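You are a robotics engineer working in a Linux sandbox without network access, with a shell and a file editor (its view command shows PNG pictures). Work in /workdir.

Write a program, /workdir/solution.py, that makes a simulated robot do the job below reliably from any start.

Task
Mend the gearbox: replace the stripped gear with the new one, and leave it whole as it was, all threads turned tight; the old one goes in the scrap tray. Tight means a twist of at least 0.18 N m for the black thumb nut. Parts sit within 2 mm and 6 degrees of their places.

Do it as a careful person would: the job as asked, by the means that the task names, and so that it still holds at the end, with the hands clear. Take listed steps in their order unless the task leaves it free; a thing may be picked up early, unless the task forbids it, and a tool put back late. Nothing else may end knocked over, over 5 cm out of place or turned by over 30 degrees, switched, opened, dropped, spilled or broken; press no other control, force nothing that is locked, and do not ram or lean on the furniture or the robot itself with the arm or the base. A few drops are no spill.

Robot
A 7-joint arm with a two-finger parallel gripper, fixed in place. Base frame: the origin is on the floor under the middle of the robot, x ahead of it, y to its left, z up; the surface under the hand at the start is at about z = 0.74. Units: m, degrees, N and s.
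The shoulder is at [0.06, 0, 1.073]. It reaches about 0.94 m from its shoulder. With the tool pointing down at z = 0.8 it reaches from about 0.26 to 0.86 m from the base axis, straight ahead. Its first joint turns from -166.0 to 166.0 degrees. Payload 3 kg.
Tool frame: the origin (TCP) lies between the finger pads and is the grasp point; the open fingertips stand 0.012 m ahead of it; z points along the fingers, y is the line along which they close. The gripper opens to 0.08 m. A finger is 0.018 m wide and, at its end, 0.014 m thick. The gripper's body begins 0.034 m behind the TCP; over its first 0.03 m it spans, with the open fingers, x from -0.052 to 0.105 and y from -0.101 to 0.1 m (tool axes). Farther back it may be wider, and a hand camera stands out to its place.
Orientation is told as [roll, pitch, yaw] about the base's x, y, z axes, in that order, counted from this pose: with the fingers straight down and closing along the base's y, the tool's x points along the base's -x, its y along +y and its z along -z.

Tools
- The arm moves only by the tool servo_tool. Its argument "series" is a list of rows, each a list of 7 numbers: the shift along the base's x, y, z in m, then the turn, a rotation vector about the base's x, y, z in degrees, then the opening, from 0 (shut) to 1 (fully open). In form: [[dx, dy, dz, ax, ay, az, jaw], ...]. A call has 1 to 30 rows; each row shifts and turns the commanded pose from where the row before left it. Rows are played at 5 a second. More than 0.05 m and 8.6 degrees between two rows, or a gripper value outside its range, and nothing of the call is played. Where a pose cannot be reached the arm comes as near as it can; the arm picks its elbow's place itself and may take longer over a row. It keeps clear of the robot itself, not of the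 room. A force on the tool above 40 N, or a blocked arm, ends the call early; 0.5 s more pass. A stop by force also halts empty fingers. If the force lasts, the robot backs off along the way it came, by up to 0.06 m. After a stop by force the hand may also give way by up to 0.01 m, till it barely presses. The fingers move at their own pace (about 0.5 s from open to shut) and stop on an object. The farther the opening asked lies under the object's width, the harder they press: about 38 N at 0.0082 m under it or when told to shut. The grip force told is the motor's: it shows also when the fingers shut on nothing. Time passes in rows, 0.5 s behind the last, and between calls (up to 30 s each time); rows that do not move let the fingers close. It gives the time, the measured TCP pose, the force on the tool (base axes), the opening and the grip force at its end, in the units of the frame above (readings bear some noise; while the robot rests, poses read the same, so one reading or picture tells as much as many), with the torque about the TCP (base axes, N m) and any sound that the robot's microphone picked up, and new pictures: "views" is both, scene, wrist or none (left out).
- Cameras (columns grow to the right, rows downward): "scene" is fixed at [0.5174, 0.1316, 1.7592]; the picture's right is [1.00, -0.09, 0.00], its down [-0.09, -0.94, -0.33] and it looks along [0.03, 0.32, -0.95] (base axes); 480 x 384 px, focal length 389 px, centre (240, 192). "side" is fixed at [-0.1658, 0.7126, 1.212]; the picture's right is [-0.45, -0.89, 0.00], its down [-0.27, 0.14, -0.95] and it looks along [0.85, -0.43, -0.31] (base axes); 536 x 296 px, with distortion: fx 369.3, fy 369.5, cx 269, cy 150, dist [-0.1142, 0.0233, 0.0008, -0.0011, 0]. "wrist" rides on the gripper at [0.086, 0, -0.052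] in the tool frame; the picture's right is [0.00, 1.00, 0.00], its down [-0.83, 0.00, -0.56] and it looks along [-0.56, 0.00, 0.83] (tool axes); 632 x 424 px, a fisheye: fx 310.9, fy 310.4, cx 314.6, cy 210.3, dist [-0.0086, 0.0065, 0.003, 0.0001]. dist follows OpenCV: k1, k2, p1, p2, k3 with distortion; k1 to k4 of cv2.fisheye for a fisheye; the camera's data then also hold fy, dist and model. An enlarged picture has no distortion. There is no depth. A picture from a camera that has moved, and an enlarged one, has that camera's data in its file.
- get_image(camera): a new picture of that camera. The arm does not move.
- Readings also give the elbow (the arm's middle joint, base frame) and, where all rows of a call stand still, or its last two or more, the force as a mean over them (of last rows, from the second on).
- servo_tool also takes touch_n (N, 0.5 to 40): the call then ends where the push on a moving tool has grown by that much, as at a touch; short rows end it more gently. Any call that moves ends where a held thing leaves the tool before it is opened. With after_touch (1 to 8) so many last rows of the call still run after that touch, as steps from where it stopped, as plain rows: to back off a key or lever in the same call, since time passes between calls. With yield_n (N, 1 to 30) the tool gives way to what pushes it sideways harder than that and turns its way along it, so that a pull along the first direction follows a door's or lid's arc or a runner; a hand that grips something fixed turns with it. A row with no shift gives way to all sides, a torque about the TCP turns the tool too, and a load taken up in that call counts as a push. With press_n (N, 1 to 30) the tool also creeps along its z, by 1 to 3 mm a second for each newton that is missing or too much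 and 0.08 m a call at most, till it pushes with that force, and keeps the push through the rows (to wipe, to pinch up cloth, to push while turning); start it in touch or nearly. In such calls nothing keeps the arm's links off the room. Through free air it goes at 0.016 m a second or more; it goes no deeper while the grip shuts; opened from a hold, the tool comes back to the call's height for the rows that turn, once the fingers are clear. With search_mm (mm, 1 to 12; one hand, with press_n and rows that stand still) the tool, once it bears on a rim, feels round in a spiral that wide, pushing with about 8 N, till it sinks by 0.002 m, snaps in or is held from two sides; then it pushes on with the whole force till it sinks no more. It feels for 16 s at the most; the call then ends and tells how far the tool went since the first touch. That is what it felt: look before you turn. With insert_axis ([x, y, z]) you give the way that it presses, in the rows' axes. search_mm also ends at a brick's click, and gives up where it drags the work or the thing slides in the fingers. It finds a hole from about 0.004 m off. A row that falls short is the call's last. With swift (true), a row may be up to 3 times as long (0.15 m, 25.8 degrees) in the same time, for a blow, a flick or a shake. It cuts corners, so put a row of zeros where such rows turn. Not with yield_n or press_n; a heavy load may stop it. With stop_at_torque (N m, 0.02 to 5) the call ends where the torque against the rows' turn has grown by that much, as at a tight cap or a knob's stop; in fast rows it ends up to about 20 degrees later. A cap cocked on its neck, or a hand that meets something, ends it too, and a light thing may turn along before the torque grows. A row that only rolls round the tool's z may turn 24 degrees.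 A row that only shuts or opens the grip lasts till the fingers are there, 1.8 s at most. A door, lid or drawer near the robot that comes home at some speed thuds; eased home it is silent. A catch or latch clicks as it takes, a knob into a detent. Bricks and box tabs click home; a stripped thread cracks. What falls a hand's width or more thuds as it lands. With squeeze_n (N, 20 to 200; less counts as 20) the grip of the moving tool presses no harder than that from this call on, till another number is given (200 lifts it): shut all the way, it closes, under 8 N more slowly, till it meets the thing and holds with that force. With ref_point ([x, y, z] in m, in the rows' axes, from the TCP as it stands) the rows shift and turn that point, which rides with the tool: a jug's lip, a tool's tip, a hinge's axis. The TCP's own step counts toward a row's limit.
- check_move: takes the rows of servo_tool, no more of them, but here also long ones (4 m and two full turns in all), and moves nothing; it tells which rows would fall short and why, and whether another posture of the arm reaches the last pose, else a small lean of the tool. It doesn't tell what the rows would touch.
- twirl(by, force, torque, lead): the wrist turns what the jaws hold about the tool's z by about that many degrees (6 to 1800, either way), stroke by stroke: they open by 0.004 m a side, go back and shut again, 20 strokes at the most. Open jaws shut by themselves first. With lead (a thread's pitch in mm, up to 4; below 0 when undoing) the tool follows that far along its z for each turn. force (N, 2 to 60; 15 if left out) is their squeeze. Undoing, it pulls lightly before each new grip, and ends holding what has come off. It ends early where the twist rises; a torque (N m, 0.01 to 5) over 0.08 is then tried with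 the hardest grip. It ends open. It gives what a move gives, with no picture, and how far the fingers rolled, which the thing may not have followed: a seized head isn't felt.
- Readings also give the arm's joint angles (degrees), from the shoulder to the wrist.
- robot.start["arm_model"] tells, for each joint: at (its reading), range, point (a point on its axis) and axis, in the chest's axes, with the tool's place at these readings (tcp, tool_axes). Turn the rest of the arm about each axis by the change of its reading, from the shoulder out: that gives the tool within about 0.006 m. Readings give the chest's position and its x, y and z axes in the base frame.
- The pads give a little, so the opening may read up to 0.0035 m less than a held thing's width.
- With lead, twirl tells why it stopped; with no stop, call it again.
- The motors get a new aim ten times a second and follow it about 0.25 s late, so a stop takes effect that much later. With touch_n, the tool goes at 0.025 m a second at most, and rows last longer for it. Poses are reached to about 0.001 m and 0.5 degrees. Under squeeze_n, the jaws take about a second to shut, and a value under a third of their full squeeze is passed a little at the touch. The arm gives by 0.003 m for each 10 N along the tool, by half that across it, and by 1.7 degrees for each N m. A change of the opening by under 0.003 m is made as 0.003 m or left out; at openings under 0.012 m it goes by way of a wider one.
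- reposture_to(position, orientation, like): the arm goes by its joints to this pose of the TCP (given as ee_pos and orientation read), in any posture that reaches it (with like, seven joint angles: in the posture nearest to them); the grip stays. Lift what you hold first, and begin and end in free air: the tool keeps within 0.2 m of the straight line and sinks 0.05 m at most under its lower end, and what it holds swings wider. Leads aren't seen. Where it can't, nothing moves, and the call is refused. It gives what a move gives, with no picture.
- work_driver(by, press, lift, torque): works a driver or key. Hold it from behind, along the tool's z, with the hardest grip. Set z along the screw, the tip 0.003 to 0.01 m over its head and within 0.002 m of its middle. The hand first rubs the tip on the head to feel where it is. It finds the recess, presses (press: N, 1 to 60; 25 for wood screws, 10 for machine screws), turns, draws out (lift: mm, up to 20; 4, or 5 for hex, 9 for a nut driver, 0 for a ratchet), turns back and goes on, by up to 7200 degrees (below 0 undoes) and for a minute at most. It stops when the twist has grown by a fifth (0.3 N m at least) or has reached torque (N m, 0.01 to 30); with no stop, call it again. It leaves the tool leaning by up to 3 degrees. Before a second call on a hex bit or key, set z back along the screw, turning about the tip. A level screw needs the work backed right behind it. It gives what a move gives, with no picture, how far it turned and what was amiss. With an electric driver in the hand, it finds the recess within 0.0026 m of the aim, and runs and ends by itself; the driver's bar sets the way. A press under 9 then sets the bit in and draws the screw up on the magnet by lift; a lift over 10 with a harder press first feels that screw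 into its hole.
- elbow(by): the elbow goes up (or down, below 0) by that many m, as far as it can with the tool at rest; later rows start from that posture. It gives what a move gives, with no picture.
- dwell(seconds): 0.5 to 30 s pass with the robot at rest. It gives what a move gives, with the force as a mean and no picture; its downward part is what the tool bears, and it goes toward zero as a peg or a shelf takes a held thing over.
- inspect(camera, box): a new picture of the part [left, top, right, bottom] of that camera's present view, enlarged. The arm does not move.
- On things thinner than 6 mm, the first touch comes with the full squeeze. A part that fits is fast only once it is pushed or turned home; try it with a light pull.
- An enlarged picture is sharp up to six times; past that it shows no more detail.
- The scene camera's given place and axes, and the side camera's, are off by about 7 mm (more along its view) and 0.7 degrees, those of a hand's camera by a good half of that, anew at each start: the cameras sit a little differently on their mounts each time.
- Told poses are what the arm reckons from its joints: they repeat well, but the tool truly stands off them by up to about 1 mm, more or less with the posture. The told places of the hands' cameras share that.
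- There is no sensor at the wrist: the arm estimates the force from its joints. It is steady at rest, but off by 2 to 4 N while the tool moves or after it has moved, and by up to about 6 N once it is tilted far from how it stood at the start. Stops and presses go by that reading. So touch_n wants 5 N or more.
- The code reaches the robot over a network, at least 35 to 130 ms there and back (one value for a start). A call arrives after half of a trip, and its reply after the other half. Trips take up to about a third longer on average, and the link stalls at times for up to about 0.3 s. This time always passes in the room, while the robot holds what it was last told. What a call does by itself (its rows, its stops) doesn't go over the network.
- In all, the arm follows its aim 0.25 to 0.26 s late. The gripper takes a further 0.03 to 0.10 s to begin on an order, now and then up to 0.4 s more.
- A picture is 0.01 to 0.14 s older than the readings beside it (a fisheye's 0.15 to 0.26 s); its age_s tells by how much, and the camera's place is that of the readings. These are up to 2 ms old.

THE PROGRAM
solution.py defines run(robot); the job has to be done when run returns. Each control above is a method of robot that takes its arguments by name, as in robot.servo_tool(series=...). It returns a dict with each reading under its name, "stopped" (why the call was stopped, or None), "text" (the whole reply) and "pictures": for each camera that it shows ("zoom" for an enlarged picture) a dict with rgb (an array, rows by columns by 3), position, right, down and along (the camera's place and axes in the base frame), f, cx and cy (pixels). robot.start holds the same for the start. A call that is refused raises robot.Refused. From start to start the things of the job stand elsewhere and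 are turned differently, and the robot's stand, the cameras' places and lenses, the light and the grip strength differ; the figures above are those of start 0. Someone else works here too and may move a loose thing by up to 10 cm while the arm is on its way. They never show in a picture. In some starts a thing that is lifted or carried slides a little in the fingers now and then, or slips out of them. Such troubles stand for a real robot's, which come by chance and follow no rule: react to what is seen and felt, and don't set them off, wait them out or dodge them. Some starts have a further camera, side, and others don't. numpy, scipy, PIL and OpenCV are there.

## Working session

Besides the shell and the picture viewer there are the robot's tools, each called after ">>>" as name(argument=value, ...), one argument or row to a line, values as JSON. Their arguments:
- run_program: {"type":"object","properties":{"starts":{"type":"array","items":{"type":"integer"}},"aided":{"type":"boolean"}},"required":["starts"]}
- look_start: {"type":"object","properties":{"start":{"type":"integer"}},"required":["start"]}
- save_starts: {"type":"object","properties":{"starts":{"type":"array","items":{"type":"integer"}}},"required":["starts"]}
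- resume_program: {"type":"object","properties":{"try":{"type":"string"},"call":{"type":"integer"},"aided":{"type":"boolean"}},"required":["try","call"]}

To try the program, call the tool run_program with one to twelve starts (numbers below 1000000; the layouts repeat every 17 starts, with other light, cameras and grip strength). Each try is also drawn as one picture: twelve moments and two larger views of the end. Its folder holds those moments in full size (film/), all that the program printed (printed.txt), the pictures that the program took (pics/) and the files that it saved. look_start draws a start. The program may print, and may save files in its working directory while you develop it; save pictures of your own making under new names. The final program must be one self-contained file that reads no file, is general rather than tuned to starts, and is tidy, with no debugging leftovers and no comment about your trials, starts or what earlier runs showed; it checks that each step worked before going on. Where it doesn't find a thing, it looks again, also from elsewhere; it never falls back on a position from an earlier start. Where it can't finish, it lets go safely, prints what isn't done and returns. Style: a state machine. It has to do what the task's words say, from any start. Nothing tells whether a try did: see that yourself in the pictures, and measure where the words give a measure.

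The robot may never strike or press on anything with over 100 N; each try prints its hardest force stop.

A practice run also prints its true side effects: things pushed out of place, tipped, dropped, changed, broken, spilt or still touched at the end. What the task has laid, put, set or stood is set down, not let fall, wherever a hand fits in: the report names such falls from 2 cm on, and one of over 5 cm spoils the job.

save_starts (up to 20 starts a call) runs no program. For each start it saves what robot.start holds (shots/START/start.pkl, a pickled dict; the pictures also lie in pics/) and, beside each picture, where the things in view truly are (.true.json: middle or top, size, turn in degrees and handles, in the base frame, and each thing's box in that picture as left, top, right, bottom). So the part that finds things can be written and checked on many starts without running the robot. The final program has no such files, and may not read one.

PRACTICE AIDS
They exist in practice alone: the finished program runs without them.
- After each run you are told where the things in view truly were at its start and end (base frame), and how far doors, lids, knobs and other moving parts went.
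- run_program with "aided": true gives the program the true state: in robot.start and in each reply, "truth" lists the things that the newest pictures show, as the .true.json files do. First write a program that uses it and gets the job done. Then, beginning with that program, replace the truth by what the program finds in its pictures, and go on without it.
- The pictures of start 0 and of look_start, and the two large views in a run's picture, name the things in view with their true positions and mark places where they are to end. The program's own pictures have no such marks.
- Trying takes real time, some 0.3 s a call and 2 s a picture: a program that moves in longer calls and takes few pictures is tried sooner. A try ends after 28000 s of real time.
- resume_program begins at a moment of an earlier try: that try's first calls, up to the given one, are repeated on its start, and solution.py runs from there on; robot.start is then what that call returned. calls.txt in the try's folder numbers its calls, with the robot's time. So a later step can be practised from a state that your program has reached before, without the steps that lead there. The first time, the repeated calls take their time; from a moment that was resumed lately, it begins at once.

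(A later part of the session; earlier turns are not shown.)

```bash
                 screwed=True) for side, x in zip(("left", "right"), STUDS)]
    plate = Part("top plate", PLATE, PLATE_BODY, is_red, 0.034, 0.0135, (0.0, 0.0), STUD_TOP)
    double = Part("double gear", DOUBLE, Prism(23.0, 0.0, 29.0), is_dark, 0.0155, 0.029, (DOUBLE_SHAFT, -30.0), SHAFT_TOP)
    spacer = Part("spacer", SPACER, Prism(7.0, 0.0, 9.0), is_blue, 0.0135, 0.0135, (OUTPUT_SHAFT, -10.0), SHAFT_TOP)
    old, new = (Part(name, GEAR, Prism(26.0, 0.0, 20.0), colour, 0.0155, 0.022, (OUTPUT_SHAFT, -30.0), SHAFT_TOP, place)
                for name, colour, place in [("stripped gear", is_beige, SEATED), ("new gear", is_yellow, LOST)])
    tray = Part("scrap tray", TRAY, TRAY_BODY, is_orange, place=LOST)
    return nuts, plate, double, spacer, old, new, tray

E
cat > src/60_job.py <<'E'

# ---------------------------------------------------------------------------------- the job

CARRY_SQUEEZE, UNDO_SQUEEZE, TIGHTEN_SQUEEZE = 32.0, 45.0, 36.0
CARRY_HEIGHT = 0.035            # over the bare bench: above any loose part, wherever it may have got to
PITCH, THREAD_TURNS = 1.0 * MM, 6.0
STROKE, STROKE_START = 239.0, 65.0
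TIGHT = 0.23                    # N m that have to be read, with a margin over what the job asks
GOOD_FIT = 0.45


def level_shifts(reach, step):
    return grid(EAST, steps(reach, step), NORTH, steps(reach, step))


def fit_top(view, guess, reach):
    """The closed gearbox's top near a guess, whichever way round it stands."""
    step = max(1.5 * MM, reach / 14)
    fits = [match(view, CLOSED_TOP, [guess.moved([0, 0, 0, 0, 0, half + a]) for a in steps(8, 2)],
                  level_shifts(reach, step), [0.01, 0.01, 0.01, 1, 1, 2], coarseness=step) for half in (0, 180)]
    return max(fits, key=lambda fit: fit.quality)


class Job:
    """A state machine: each state is a method that returns the next one."""

    def __init__(self, robot):
        self.robot = robot
        self.arm = Arm(robot)
        self.nuts, self.plate, self.double, self.spacer, self.old, self.new, self.tray = make_parts()
        in_the_way = [*self.nuts, self.plate, self.double, self.spacer]
        self.things = in_the_way + [self.old, self.new, self.tray]
        self.steps = ([(part, LOOSE) for part in in_the_way] + [(self.old, SCRAPPED)]
                      + [(part, SEATED) for part in [self.new] + in_the_way[::-1]])
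        self.box = self.bench = self.work_yaw = None
        self.chart = self.clutter = self.furniture = None
        self.held = None                # the carried part's pose in the tool's frame
        self.setbacks = 0

    @property
    def part(self):
        return self.steps[0][0]

    @property
    def goal(self):
        return self.steps[0][1]

    def run(self):
        state = self.find_gearbox
        while state:
            note("STATE", state.__name__, self.steps and self.part.name)
            try:
                state = state()
            except (Trouble, self.robot.Refused) as trouble:
                print(f"Setback in {state.__name__}: {trouble}")
                note("SETBACK", trouble)
                self.setbacks += 1
                if state == self.give_up:
                    break
                state = self.recover if self.setbacks <= 12 and self.chart else self.give_up
        for part, goal in self.steps:
            print(f"Not done: the {part.name} is {part.place}; it was to be put {goal}.")
        if not self.steps:
            print("The gearbox is mended.")

    # -------------------------------------------------------------- states: getting to know the bench

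    def find_gearbox(self):
        arm = self.arm
        for name in ("scene", "wrist"):
            view = View(self.robot.start["pictures"][name])
            for _, guess in sorted(red_bars(view, arm.shoulder), key=lambda bar: bar[0])[:3]:
                fit = fit_top(arm.enlarged(name, view, view.camera, guess.origin, 0.12), guess, 0.02)
                note("coarse", fit.pose.origin, fit.pose.yaw, fit.quality)
                if fit.quality > GOOD_FIT:
                    self.box = Pose.level([*fit.pose.origin[:2], guess.origin[2]], fit.pose.yaw)
                    return self.measure_gearbox
        raise Trouble("the gearbox was not seen")

    def measure_gearbox(self):
        """Views from all round and a touch tell where the gearbox stands and how the camera sits."""
        arm, box = self.arm, self.box
        azimuth = arm.azimuth(box.origin)
        arm.open(FULL_OPENING)
        arm.take_posture(box.origin - 0.22 * heading(azimuth) + 0.22 * UP)
        arm.move(tool_pose(box.origin + 0.16 * UP - 0.03 * heading(azimuth), azimuth - 10), step=0.045, rest=2)
        views = [arm.close_up(box.origin, 0.13)]
        fits = [fit_top(views[0], box, 0.035)]
        if fits[0].quality < GOOD_FIT:
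            raise Trouble("the gearbox was not seen from close by")
        box = Pose.level(fits[0].pose.origin, fits[0].pose.yaw)
        self.work_yaw = min((box.yaw, box.yaw + 180), key=lambda yaw: abs(wrap(azimuth - yaw - ROLL_MIDDLE)))
        for x, yaw in [(0, azimuth - 60), (STUDS[0], azimuth + 20), (0, azimuth + 170),
                       (STUDS[1], self.work_yaw), (0, self.work_yaw)]:
            arm.move(tool_pose(box([x * MM, 0, 0.075]), yaw), rest=2)
            view = arm.close_up(box([x * MM / 3, 0, 0.01]), 0.1)
            fit = fit_top(view, box, 0.02)
            if fit.quality > GOOD_FIT and abs(wrap(fit.pose.yaw - box.yaw)) < 5:
                views.append(view)
                fits.append(fit)
        if len(views) < 4:
            raise Trouble("the gearbox was not seen from enough sides")
        box = self.calibrate(views, fits, None)
        arm.move(tool_pose(box([0.012, 0, 0.008 + FINGERTIP + 0.018]), self.work_yaw), jaw=0.0, rest=1)
        if not arm.feel(-0.036 * UP):
            raise Trouble("the top plate was not felt")
        self.box = self.calibrate(views, fits, arm.tool.origin[2] - FINGERTIP - 0.008)
        arm.shift(0.04 * UP)
        self.bench = Pose(self.box.origin - PLATE_SEAT * UP, self.box.axes)
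        for part in self.things:
            part.seat = self.box.moved([part.seat_at[0] * MM, 0, part.seat_at[1] * MM, 0, 0, 0])
            part.pose = part.seat
        return self.survey

    def calibrate(self, views, fits, height):
        """Fits the wrist camera's seat and the gearbox to all views together."""
        rows = np.concatenate([np.hstack([np.eye(3), -view.told.axes]) for view in views] + [0.1 * np.eye(6)[3:]])
        wanted = np.concatenate([fit.pose.origin for fit in fits] + [np.zeros(3)])
        if height is not None:
            rows, wanted = np.vstack([rows, 100 * np.eye(6)[2]]), np.append(wanted, 100 * height)
        solution = np.linalg.lstsq(rows, wanted, rcond=None)[0]
        fit = refine(views, CLOSED_TOP, Pose.level(solution[:3], fits[-1].pose.yaw),
                     [0.003, 0.003, 0.003 * (height is None), 0, 0, 1], np.array([2, 1.5, 1, 0.7, 0.5, 0.5]) * MM,
                     mount=np.append(solution[3:], np.zeros(3)), mount_spread=[0.005] * 3 + [0.5] * 3)
        note("calib", fit.pose.origin, fit.pose.yaw, fit.mount, fit.quality)
        self.arm.mount = fit.mount
        return fit.pose

    def survey(self):
        """Charts the bench from above and finds the loose things on it."""
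        arm, chart = self.arm, Chart(self.bench)
        away = min((self.box.yaw + 90, self.box.yaw - 90), key=lambda yaw: abs(wrap(yaw - arm.azimuth(self.box.origin))))
        if self.held is None:
            arm.open(FULL_OPENING)
        arm.shift(max(0.0, self.box.origin[2] + 0.09 - arm.aim.origin[2]) * UP + 1e-4 * UP)
        for back in (0.2, 0.0):
            spot = self.box.origin - back * heading(away) + 0.03 * heading(away - 90) + 0.23 * UP
            arm.move(tool_pose(spot, away), step=0.04, rest=2)
            chart.add(arm.picture(), None if self.held is None else (arm.tool @ self.held)(self.part.hull))
        gearbox = np.any([chart.covered(self.box, body, 0.005) for body in GEARBOX_BULK], 0)
        self.locate(chart, gearbox)
        known = [chart.covered(thing.pose, thing.bulk, 0.008) for thing in self.things if thing.place == LOOSE]
        self.chart, self.clutter = chart, chart.clutter(np.any([gearbox] + known, 0))
        if self.furniture is None:
            self.furniture = ndimage.binary_dilation(self.clutter > 0, iterations=3)
        dump("chart", chart=chart, clutter=self.clutter, things=[(t.name, t.place, t.pose) for t in self.things])
        return self.choose

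    def locate(self, chart, gearbox):
        """Gives each loose or missing thing the patch of its colour and size nearest to where it was."""
        pairs = []
        for thing in self.things:
            if thing.place in (LOOSE, LOST):
                ignored = np.zeros_like(gearbox) if self.furniture is None else self.furniture.copy()
                if thing.colour not in (is_yellow, is_orange, is_blue):
                    ignored |= gearbox
                for pose, *sides in chart.patches(thing.colour, thing.shape.height / 2, ignored):
                    misfit = max(abs(side - size) / (0.008 + 0.2 * size) for side, size in zip(sides, thing.size))
                    note("patch", thing.name, self.box.local(pose.origin), np.array(sides), misfit)
                    if misfit < 1.3:
                        pairs.append((apart(pose.origin, thing.pose.origin) + 0.05 * misfit, thing, pose))
                thing.place = LOST
        for _, thing, pose in sorted(pairs, key=lambda pair: pair[0]):
            taken = [other for other in self.things if other.place == LOOSE and other.colour == thing.colour
                     and apart(other.pose.origin, pose.origin) < 0.01]
            if thing.place == LOST and not taken:
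                thing.place, thing.pose = LOOSE, pose

    # -------------------------------------------------------------- states: deciding

    def choose(self):
        while self.steps and self.part.place == self.goal and self.part.screwed == (self.part in self.nuts and self.goal == SEATED):
            self.steps.pop(0)
        if not self.steps:
            return self.withdraw
        part = self.part
        if part.place == HELD:
            if self.goal == LOOSE or (self.goal == SEATED and self.held_tilt > 10.0):
                return self.park
            return self.scrap if self.goal == SCRAPPED else self.fit
        if part.place == SEATED:
            return self.screw_on if self.goal == SEATED else self.unscrew if part.screwed else self.take_off
        return self.fetch if part.place == LOOSE else self.search

    def recover(self):
        """After a setback: up into free air, and see what the hand still holds."""
        arm, part = self.arm, self.part
        if part.place == HELD and arm.opening < part.width - 0.006:
            part.place, part.pose, self.held = LOST, Pose.level([*arm.tool.origin[:2], self.bench.origin[2]]), None
        if part.place != HELD:
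            arm.open(min(FULL_OPENING, max(arm.opening, part.opening)))
        arm.shift(0.04 * UP, step=0.01)
        return self.choose

    def search(self):
        self.survey()
        if self.part.place == LOST:
            return self.give_up
        return self.choose

    def withdraw(self):
        arm = self.arm
        arm.shift(0.06 * UP, jaw=arm.jaw)
        arm.move(tool_pose(self.box.origin - 0.22 * heading(arm.azimuth(self.box.origin)) + 0.22 * UP, self.work_yaw))
        return None

    def give_up(self):
        return None

    # -------------------------------------------------------------- states: taking apart

    def unscrew(self):
        arm, nut = self.arm, self.part
        self.look_at_seat(nut)
        self.come_round(nut, nut.pose.origin[2], STROKE_START)
        for stroke in range(1, 21):
            arm.shut(UNDO_SQUEEZE)
            self.check_width(nut)
            rise = min(STROKE / 360 * PITCH, nut.seat.origin[2] + THREAD_TURNS * PITCH + nut.grip_height - arm.aim.origin[2])
            if arm.play(arm.roll_rows(STROKE, max(rise, 0.0))):
                raise Trouble("the hand was stopped while undoing a nut")
            if stroke * STROKE > (THREAD_TURNS + 0.4) * 360 and self.comes_free():
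                nut.screwed = False
                nut.pose = Pose.level(nut.seat.origin + THREAD_TURNS * PITCH * UP)
                self.lift(nut)
                return self.choose
            arm.open(nut.opening)
            arm.play(arm.roll_rows(-STROKE))
        raise Trouble("the nut does not come off")

    def comes_free(self):
        """A light pull: a nut whose thread still holds keeps the hand down."""
        arm = self.arm
        arm.play(arm.still(3))
        height, force = arm.tool.origin[2], arm.force[2]
        arm.play([[0, 0, 1.0 * MM, 0, 0, 0, arm.jaw]] * 3 + arm.still(3))
        free = arm.tool.origin[2] - height > 1.5 * MM and arm.force[2] - force > -6.0
        note("pull", (arm.tool.origin[2] - height) / MM, arm.force[2] - force)
        if not free:
            arm.shift(-3.0 * MM * UP)
        return free

    def take_off(self):
        arm, part = self.arm, self.part
        self.look_at_seat(part)
        self.take(part, tool_pose(part.pose.origin + part.grip_height * UP, self.work_yaw))
        return self.choose

    def park(self):
        """Sets the carried part down on a free piece of the bench."""
        arm, part = self.arm, self.part
        terrain = self.terrain()
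        spot = self.free_spot(part, terrain)
        yaws = self.yaws_at(spot) if part.is_round else [self.work_yaw]
        goal = self.roomiest([self.carrying(spot, yaw) for yaw in yaws], terrain, part.opening)
        self.travel(Pose(goal.origin + CARRY_HEIGHT * UP, goal.axes), terrain)
        self.look_in_hand()
        goal = self.carrying(spot, tool_yaw(goal))
        arm.move(Pose([*goal.origin[:2], arm.aim.origin[2]], goal.axes))
        touched = arm.feel((goal.origin[2] - 0.006 - arm.aim.origin[2]) * UP)
        self.check_width(part)
        gap = arm.tool.origin[2] - goal.origin[2]
        note("park gap", gap / MM)
        if not touched or gap > 0.007:
            arm.shift(0.02 * UP)
            return self.survey
        self.let_go(part, LOOSE)
        return self.choose

    def scrap(self):
        """Lays the stripped gear into the tray."""
        arm, gear, tray = self.arm, self.part, self.tray
        if tray.place == LOST:
            raise Trouble("the scrap tray was not seen")
        terrain = self.terrain(without=tray)
        goal = self.tray_pose(terrain)
        self.travel(Pose(goal.origin + 0.075 * UP, goal.axes), self.terrain())
        self.look_in_hand()
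        if not self.look_at(tray, 0.02):
            return self.survey
        goal = self.tray_pose(terrain)
        self.travel(Pose(goal.origin + 0.03 * UP, goal.axes), self.terrain())
        arm.settle(Pose(goal.origin + 0.03 * UP, goal.axes), 1.5 * MM)
        touched = arm.feel(-0.037 * UP)
        self.check_width(gear)
        note("tray gap", (arm.tool.origin[2] - goal.origin[2]) / MM)
        if not touched or arm.tool.origin[2] - goal.origin[2] > 0.008:
            raise Trouble("the gear did not reach the tray's floor")
        self.let_go(gear, SCRAPPED)
        gear.pose = Pose.level([*gear.pose.origin[:2], self.bench.origin[2] + 0.004])
        arm.shift(0.02 * UP, rest=2, jaw=0.05)
        self.look_at(gear, 0.015)
        note("in tray", tray.pose.local(gear.pose.origin))
        return self.choose

    # -------------------------------------------------------------- states: putting together

    def fetch(self):
        """Picks a part up from the bench."""
        arm, part = self.arm, self.part
        terrain = self.terrain(without=part)
        grip = self.bench_grip(part, terrain)
        self.travel(Pose(grip.origin + 0.045 * UP, grip.axes), self.terrain(), jaw=part.opening + 0.02)
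        if not self.look_at(part, 0.012):
            part.place = LOST
            return self.choose
        self.take(part, self.bench_grip(part, terrain))
        return self.choose

    def fit(self):
        """Puts the carried part on its shaft or stud."""
        arm, part = self.arm, self.part
        top = self.box.origin[2] + part.pin_top * MM
        rest = part.seat.origin[2] + (THREAD_TURNS * PITCH if part in self.nuts else 0.0)
        over = np.array([*part.seat.origin[:2], top + 0.004])
        self.travel(self.carrying([*over[:2], self.box.origin[2] + 0.03], self.work_yaw), self.terrain())
        for dx, dy in [(0, 0), (0, 0), (1, 0), (-1, 0), (0, 1), (0, -1)]:
            self.look_in_hand()
            if self.held_tilt > 10.0:
                return self.park
            goal = self.carrying(over + 1.5 * MM * self.box.axes @ [dx, dy, 0], self.work_yaw, part.seat.yaw)
            arm.move(Pose([*goal.origin[:2], arm.aim.origin[2]], goal.axes))
            arm.move(goal, step=0.008, rest=1)
            arm.settle(goal)
            for push in (7.0, 12.0):
                arm.feel((rest - 0.004 - self.carried_height) * UP, push)
                self.check_width(part)
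                note("fit gap", (self.carried_height - rest) / MM, arm.force)
                if self.carried_height < rest + 1.5 * MM:
                    self.let_go(part, SEATED)
                    part.pose = Pose([*part.seat.origin[:2], rest], part.seat.axes)
                    return self.check_seat
                if self.carried_height > top - 2.5 * MM:
                    break
            arm.shift((self.box.origin[2] + 0.03 - self.carried_height) * UP, step=0.006, rest=2)
        raise Trouble(f"the {part.name} does not go on")

    def check_seat(self):
        part, expected = self.part, self.part.pose
        self.arm.play(self.arm.still(2, part.opening + 0.02))
        found = self.look_at(part, 0.003, give=0.003)
        note("seat check", found, (part.pose.origin - expected.origin) / MM)
        part.pose = expected
        return self.choose

    def screw_on(self):
        arm, nut = self.arm, self.part
        start = STROKE_START - STROKE
        self.come_round(nut, nut.pose.origin[2], start)
        turned = 0.0
        for _ in range(16):
            arm.shut(TIGHTEN_SQUEEZE)
            self.check_width(nut)
            sink = min(STROKE / 360 * PITCH, arm.aim.origin[2] - nut.seat.origin[2] - nut.grip_height)
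            stopped = arm.play(arm.roll_rows(-STROKE, -max(sink, 0.0)), stop_at_torque=0.3)
            turned += arm.roll - start
            if (stopped or turned > (THREAD_TURNS - 0.2) * 360) and self.twist_held(nut) > TIGHT:
                nut.screwed, nut.pose = True, nut.seat
                arm.shift(0.035 * UP, step=0.01)
                return self.check_seat
            arm.open(nut.opening)
            arm.play(arm.roll_rows(arm.roll - start))
            if stopped:
                arm.move(tool_pose([*nut.seat.origin[:2], arm.aim.origin[2]], tool_yaw(arm.aim)))
        raise Trouble("the nut does not get tight")

    def twist_held(self, nut):
        """Turns on a little, and tells by how much the twist on the hand falls as it lets go."""
        arm, twists = self.arm, []
        arm.play(arm.roll_rows(-24.0, pace=4.0) + arm.still(2))
        for _ in range(2):
            twists.append(np.mean([arm.call("dwell", seconds=0.5)["moment"][2] for _ in range(6)]))
            arm.open(nut.opening)
        note("twist", twists[0] - twists[1], *twists)
        return twists[0] - twists[1]

    # -------------------------------------------------------------- looking at parts

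    def screens(self, part):
        """What may stand between the camera and a part."""
        screens = self.arm.finger_screens() + [(self.box, body) for body in UPRIGHTS]
        for other in self.things:
            if other is not part and other.place in (SEATED, HELD):
                pose = self.arm.tool @ self.held if other.place == HELD else other.pose
                screens += [(pose, body) for body in other.shape.solids]
        return screens

    def look_at(self, part, reach, give=0.0):
        """Measures a part that stands level near where it is thought to be; tells whether it is there."""
        view = self.arm.close_up(part.pose.origin + part.shape.height / 2 * UP, part.size[0] / 2 * 1.15 + reach + 0.004)
        halves = (0, 180) if part is self.plate and part.place == LOOSE else (0,)
        coarseness = 0.7 * MM if part.is_round else 1.2 * MM
        fits = [match(view, part.shape, [part.pose.moved([0, 0, 0, 0, 0, half + a]) for a in steps(0 if part.is_round else 8, 1.5)],
                      level_shifts(reach, coarseness), [0.004 - give, 0.004 - give, give, 0, 0, 2 * (not part.is_round)],
                      self.screens(part), coarseness) for half in halves]
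        fit = max(fits, key=lambda fit: fit.quality)
        note("look", part.name, (fit.pose.origin - part.pose.origin) / MM, fit.pose.origin, *[f.quality for f in fits])
        dump("look", view=view, shape=part.name, guess=part.pose, fit=fit, screens=self.screens(part))
        if fit.quality > GOOD_FIT:
            part.pose = fit.pose
        return fit.quality > GOOD_FIT

    def look_at_seat(self, part):
        """Measures a part on the gearbox, and with it the place where it will have to go back."""
        self.travel(tool_pose(part.pose.origin + (part.grip_height + 0.035) * UP, self.work_yaw), self.terrain(),
                    jaw=part.opening + 0.02)
        if not self.look_at(part, 0.003):
            raise Trouble(f"the {part.name} was not seen on the gearbox")
        if apart(part.pose.origin, part.seat.origin) < 2.0 * MM:
            part.seat = Pose([*part.pose.origin[:2], part.seat.origin[2]], part.seat.axes if part.is_round else part.pose.axes)
            if part is self.old:
                self.new.seat = part.seat

    def look_in_hand(self):
        """Measures how the carried part sits between the fingers."""
        arm, part, tool = self.arm, self.part, self.arm.tool
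        self.check_width(part)
        pose = tool @ self.held
        view = arm.close_up(pose.origin + part.shape.height / 2 * UP, part.size[0] / 2 + 0.012)
        tilts = steps(12.0, 4.0) if part.is_round else steps(8.0, 1.0)
        poses = [tool @ Pose(axes=turn([0, tilt, 0])) @ self.held for tilt in tilts]
        shifts = grid(tool.axes[:, 0], steps(0.01, 0.7 * MM), tool.axes[:, 2], steps(0.01, 0.7 * MM))
        fit = match(view, part.shape, poses, shifts, [0.004, 0.001, 0.004, 0.7, 4.0, 0.7 * (not part.is_round)],
                    self.screens(part))
        seen = tool.inverse() @ fit.pose
        note("hand", part.name, (seen.origin - self.held.origin) / MM, seen.origin / MM, seen.axes[:, 2], fit.quality)
        dump("hand", view=view, shape=part.name, guess=pose, fit=fit, screens=self.screens(part), tool=tool)
        if fit.quality < GOOD_FIT:
            raise Trouble(f"the {part.name} was not seen in the hand")
        self.held = self.unspun(seen) if part.is_round else seen

    @staticmethod
    def unspun(held):
        """A round part's pose in the hand, turned about its axis so that its y lies along the tool's."""
        axis = held.axes[:, 2]
        across = unit(np.cross(NORTH, axis))
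        return Pose(held.origin, np.column_stack([across, np.cross(axis, across), axis]))

    @property
    def held_tilt(self):
        return 180.0 - self.held.tilt

    @property
    def carried_height(self):
        return (self.arm.tool @ self.held).origin[2]

    # -------------------------------------------------------------- taking and leaving parts

    def check_width(self, part):
        if abs(self.arm.opening - part.width) > 0.003:
            raise Trouble(f"the fingers do not hold the {part.name}")

    def come_round(self, nut, height, roll):
        """Brings the open fingers down round a nut on its stud, wound back for a stroke."""
        arm = self.arm
        yaw = arm.azimuth(nut.seat.origin) - roll
        goal = tool_pose([*nut.seat.origin[:2], height + nut.grip_height], yaw)
        arm.move(Pose(goal.origin + 0.025 * UP, goal.axes), jaw=nut.opening)
        if arm.feel(-0.025 * UP, 8.0):
            raise Trouble("the fingers met something at the nut")

    def take(self, part, grip):
        """Closes the fingers on a part and lifts it clear."""
        arm = self.arm
        above = Pose(grip.origin + 0.022 * UP, grip.axes)
        arm.move(Pose([*above.origin[:2], max(above.origin[2], arm.aim.origin[2])], above.axes), jaw=part.opening)
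        arm.move(above, step=0.01, rest=1)
        arm.settle(above, 0.8 * MM)
        if arm.feel((grip.origin[2] - arm.tool.origin[2]) * UP, 8.0):
            if arm.tool.origin[2] > grip.origin[2] + 0.003:
                raise Trouble(f"the fingers met something over the {part.name}")
            arm.shift(1.0 * MM * UP)
        arm.shut(CARRY_SQUEEZE)
        self.check_width(part)
        self.lift(part)

    def lift(self, part):
        arm = self.arm
        held = arm.tool.inverse() @ part.pose if part.place == LOOSE or part not in self.nuts else Pose([0, 0, part.grip_height], DOWN)
        held.origin[1] = 0.0
        rise = self.box.origin[2] + part.pin_top * MM + 0.006 - part.pose.origin[2] if part.place == SEATED else 0.02
        self.held, part.place = self.unspun(held) if part.is_round else held, HELD
        arm.shift(rise * UP, step=0.006)
        self.check_width(part)

    def let_go(self, part, place):
        arm = self.arm
        pose = arm.tool @ self.held
        part.pose = Pose.level([*pose.origin[:2], self.bench.origin[2]], pose.yaw)
        part.place, self.held = place, None
        arm.open(part.opening)
        arm.shift(0.035 * UP, step=0.01)

    # -------------------------------------------------------------- planning

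    def terrain(self, without=None):
        bodies = [(thing.pose, thing.bulk) for thing in self.things if thing.place == LOOSE and thing is not without]
        return Terrain(self.chart, self.clutter, bodies + [(self.box, body) for body in GEARBOX_BULK])

    def moving_points(self, opening):
        carried = [] if self.held is None else [self.held(self.part.hull)]
        return np.concatenate([hand_points(opening)] + carried)

    def travel(self, goal, terrain, jaw=None):
        """Goes to a pose as low as is safe, rising over what stands on the way."""
        arm = self.arm
        points = self.moving_points(max(arm.opening, jaw or 0.0))
        path = [arm.aim] + arm.line_to(goal, int(np.ceil(apart(goal.origin, arm.aim.origin) / 0.02)))
        heights = np.array([pose.origin[2] + max(0.0, terrain.lift_needed(pose(points), CARRY_HEIGHT)) for pose in path])
        index = np.arange(len(path))
        heights = np.max(heights - 0.025 * np.maximum(np.abs(index[:, None] - index) - 1, 0), 1)
        poses, last = [], arm.aim
        for pose in [Pose([*p.origin[:2], z], p.axes) for p, z in zip(path, heights)] + [goal]:
            count = int(np.ceil(np.linalg.norm(pose.origin - last.origin) / 0.035 - 1e-6))
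            poses += [Pose(origin, last.axes) for origin in np.linspace(last.origin, pose.origin, count + 1)[1:-1]] + [pose]
            last = pose
        if arm.follow(poses, rest=2, jaw=jaw):
            raise Trouble("the arm was stopped: " + arm.reading["stopped"])

    def yaws_at(self, point):
        return self.arm.azimuth(point) - np.arange(-180.0, ROLL_LIMITS[1], 15.0)

    def roomiest(self, poses, terrain, opening, costs=None):
        """Of several poses for the tool, the one within reach that leaves the hand most room."""
        arm, points = self.arm, hand_points(opening)

        def cost(pose):
            roll = arm.roll_at(pose)
            return (terrain.crowding(pose(points)) + 3000.0 * max(0.0, arm.stretch(pose) - WRIST_REACH)
                    + 100.0 * (not ROLL_LIMITS[0] <= roll <= ROLL_LIMITS[1])
                    + 0.3 * (180.0 - pose.tilt) + 0.003 * abs(wrap(tool_yaw(pose) - self.work_yaw)))

        totals = np.array([cost(pose) for pose in poses]) + (0.0 if costs is None else np.array(costs))
        best = poses[int(np.argmin(totals))]
        note("plan", self.box.local(best.origin), "roll", arm.roll_at(best), "lean", 180 - best.tilt, "stretch", arm.stretch(best), "crowd", terrain.crowding(best(points)))
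        if arm.stretch(best) > WRIST_REACH + 0.012:
            raise Trouble("the place is out of reach")
        return best

    def bench_grip(self, part, terrain):
        """The tool's pose for taking a part from the bench; far out, the fingers have to lean."""
        yaws = self.yaws_at(part.pose.origin) if part.is_round else [part.pose.yaw, part.pose.yaw + 180]
        poses = []
        for lean in steps(33.0, 3.0):
            tip = FINGERTIP * np.cos(np.radians(lean)) + 0.009 * np.sin(np.radians(abs(lean)))
            for yaw in yaws:
                pose = tool_pose(part.pose.origin + (part.grip_height - FINGERTIP + tip) * UP, yaw, lean)
                pose.origin[:2] -= 0.008 * pose.axes[:2, 2]
                poses.append(pose)
        return self.roomiest(poses, terrain, part.opening)

    def carrying(self, point, yaw, part_yaw=None):
        """The tool's pose that has the carried part stand upright at a point."""
        axes = tool_pose(point, yaw).axes
        if self.held_tilt > 1.2 or not self.part.is_round:
            pivot = np.cross(axes @ self.held.axes[:, 2], UP)
            axes = turn(unit(pivot) * self.held_tilt) @ axes
        if part_yaw is not None and not self.part.is_round:
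            axes = turn([0, 0, wrap(part_yaw - Pose(axes=axes @ self.held.axes).yaw)]) @ axes
        return Pose(point - axes @ self.held.origin, axes)

    def free_spot(self, part, terrain):
        """A place on the bench, near the gearbox, with room round the part."""
        arm = self.arm
        local = level_shifts(0.3, 0.01)
        spots = self.bench(local)
        spine = np.linspace(-1, 1, 9)[:, None] * part.bulk.stretch[0] * MM * self.bench.axes[:, 0]
        room = terrain.room_at(spots[:, None] + spine).min(1) - part.size[1] / 2
        reach = np.linalg.norm((spots - arm.shoulder)[:, :2], axis=1)
        beside = GEARBOX_BULK[2].gap(local / MM) * MM
        cost = (np.linalg.norm(spots - part.seat.origin, axis=1) + 10.0 * np.maximum(0.04 - room, 0)
                + 10.0 * np.maximum(0.12 - beside, 0) + 10.0 * np.maximum(np.abs(reach - 0.57) - 0.15, 0))
        cost[room < 0.012] = np.inf
        if not np.isfinite(cost.min()):
            raise Trouble("there is no room on the bench")
        return spots[np.argmin(cost)]

    def tray_pose(self, terrain):
        """The tool's pose that has the carried gear just touch the tray's floor."""
        tray, hull = self.tray.pose, self.held(self.part.hull)
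        nearer = -heading(self.arm.azimuth(tray.origin))
        poses, costs = [], []
        for lean in steps(33.0, 3.0):
            for yaw in self.yaws_at(tray.origin):
                pose = tool_pose([0, 0, 0], yaw, lean)
                gear = pose(hull)
                for inward in (0.0, 0.008):
                    foot = np.array([*gear.mean(0)[:2], gear[:, 2].min()])
                    poses.append(Pose(tray.origin + inward * nearer + 0.004 * UP - foot, pose.axes))
                    costs.append(150.0 * inward)
        return self.roomiest(poses, terrain, self.part.opening, costs)


def run(robot):
    Job(robot).run()
E
cat >> src/90_dev.py <<'E'
_dumps = [0]
def dump(kind, **k):
    _dumps[0] += 1
    def plain(x):
        if isinstance(x, Pose): return ('Pose', x.origin, x.axes)
        if isinstance(x, Prism): return ('Prism', x.radius, x.low, x.high, x.x, x.y, x.stretch)
        if isinstance(x, Fit): return ('Fit', plain(x.pose), x.quality)
        if isinstance(x, View): return ('View', x.lens, cv2.imencode('.png', x.rgb)[1], plain(x.camera))
        if isinstance(x, Chart): return ('Chart', plain(x.frame), x.tints.astype(np.float16), x.seen)
        if isinstance(x, (list, tuple)): return [plain(y) for y in x]
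        return x
    lp('   @ dump', _dumps[0], kind)
    with open('d%03d_%s.pkl' % (_dumps[0], kind), 'wb') as f: _pickle.dump({a: plain(b) for a, b in k.items()}, f)
E
sed -i "s/^_log = open('log.txt', 'w', buffering=1)/_log = open('log.txt' if '__file__' in globals() and __file__.endswith('solution.py') else '\/dev\/null', 'w', buffering=1)/" src/90_dev.py
sh build.sh; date
```

```text
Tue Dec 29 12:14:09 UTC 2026
```

>>> run_program(
  starts=[2],
)

```text
start 2: the program ran to its end; ended at 4498 s after 3749 calls; force stops 0; side effects: none; picture: runs/015_start2/film.png
truly, at the start (base frame, m): new gear middle [0.165, 0.524, 0.75], turned 72.0 degrees; double gear middle [0.108, 0.64, 0.774], turned 0.0 degrees; input pinion middle [0.074, 0.64, 0.774], turned 0.0 degrees; gearbox top plate middle [0.113, 0.64, 0.794], turned 0.0 degrees; black thumb nut middle [0.045, 0.64, 0.805], turned 0.0 degrees; black thumb nut middle [0.181, 0.64, 0.805], turned 0.0 degrees; stripped gear middle [0.143, 0.64, 0.77], turned 0.0 degrees; scrap tray top [0.298, 0.71, 0.744], turned 0.0 degrees
truly, at the end (base frame, m): new gear middle [0.143, 0.64, 0.77], turned 109.0 degrees; double gear middle [0.108, 0.64, 0.774], turned 0.0 degrees; input pinion middle [0.074, 0.64, 0.774], turned 0.0 degrees; gearbox top plate middle [0.113, 0.64, 0.794], turned 0.0 degrees; black thumb nut middle [0.045, 0.64, 0.805], turned 124.0 degrees; black thumb nut middle [0.181, 0.64, 0.805], turned 159.0 degrees; stripped gear middle [0.297, 0.71, 0.754], turned -4.0 degrees; scrap tray top [0.298, 0.71, 0.744], turned 0.0 degrees; canopy hoop middle [-0.071, 0.795, 0.763], turned 0.0 degrees; canopy hoop middle [-0.115, 0.795, 0.763], turned 0.0 degrees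; mudguard middle [-0.202, 0.635, 0.756], turned 0.0 degrees; long side board middle [-0.197, 0.579, 0.761], turned 0.0 degrees; mudguard middle [-0.202, 0.693, 0.756], turned 0.0 degrees; long side board middle [-0.197, 0.535, 0.761], turned 0.0 degrees; scrap tray middle [0.298, 0.71, 0.751], turned 0.0 degrees; short end board middle [-0.212, 0.747, 0.756], turned 90.0 degrees
Setback in survey: the arm was stopped: stopped in row 4: the held thing left the tool; the commanded pose is now the measured one
Setback in fetch: the arm was stopped: stopped in row 4: the held thing left the tool; the commanded pose is now the measured one
Setback in screw_on: the nut does not get tight
Setback in screw_on: the nut does not get tight
Setback in screw_on: the nut does not get tight
Setback in screw_on: the nut does not get tight
Setback in screw_on: the nut does not get tight
Setback in screw_on: the nut does not get tight
Setback in screw_on: the nut does not get tight
Setback in screw_on: the nut does not get tight
Setback in screw_on: the nut does not get tight
Setback in screw_on: the nut does not get tight
Setback in screw_on: the nut does not get tight
Not done: the left thumb nut is on the gearbox; it was to be put on the gearbox.
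```

```bash
cd /workdir; ls; wc -l src/*.py
```

```text
__pycache__
build.sh
dev.py
e1.py
explib.py
lib.py
log.txt
mont.py
pics
pr.sh
runs
shots
solution.py
src
start0
tmp
   78 src/00_head.py
   59 src/10_view.py
  113 src/20_shapes.py
  116 src/30_fit.py
  147 src/40_bench.py
  214 src/50_arm.py
   74 src/55_parts.py
  595 src/60_job.py
   42 src/90_dev.py
 1438 total
```

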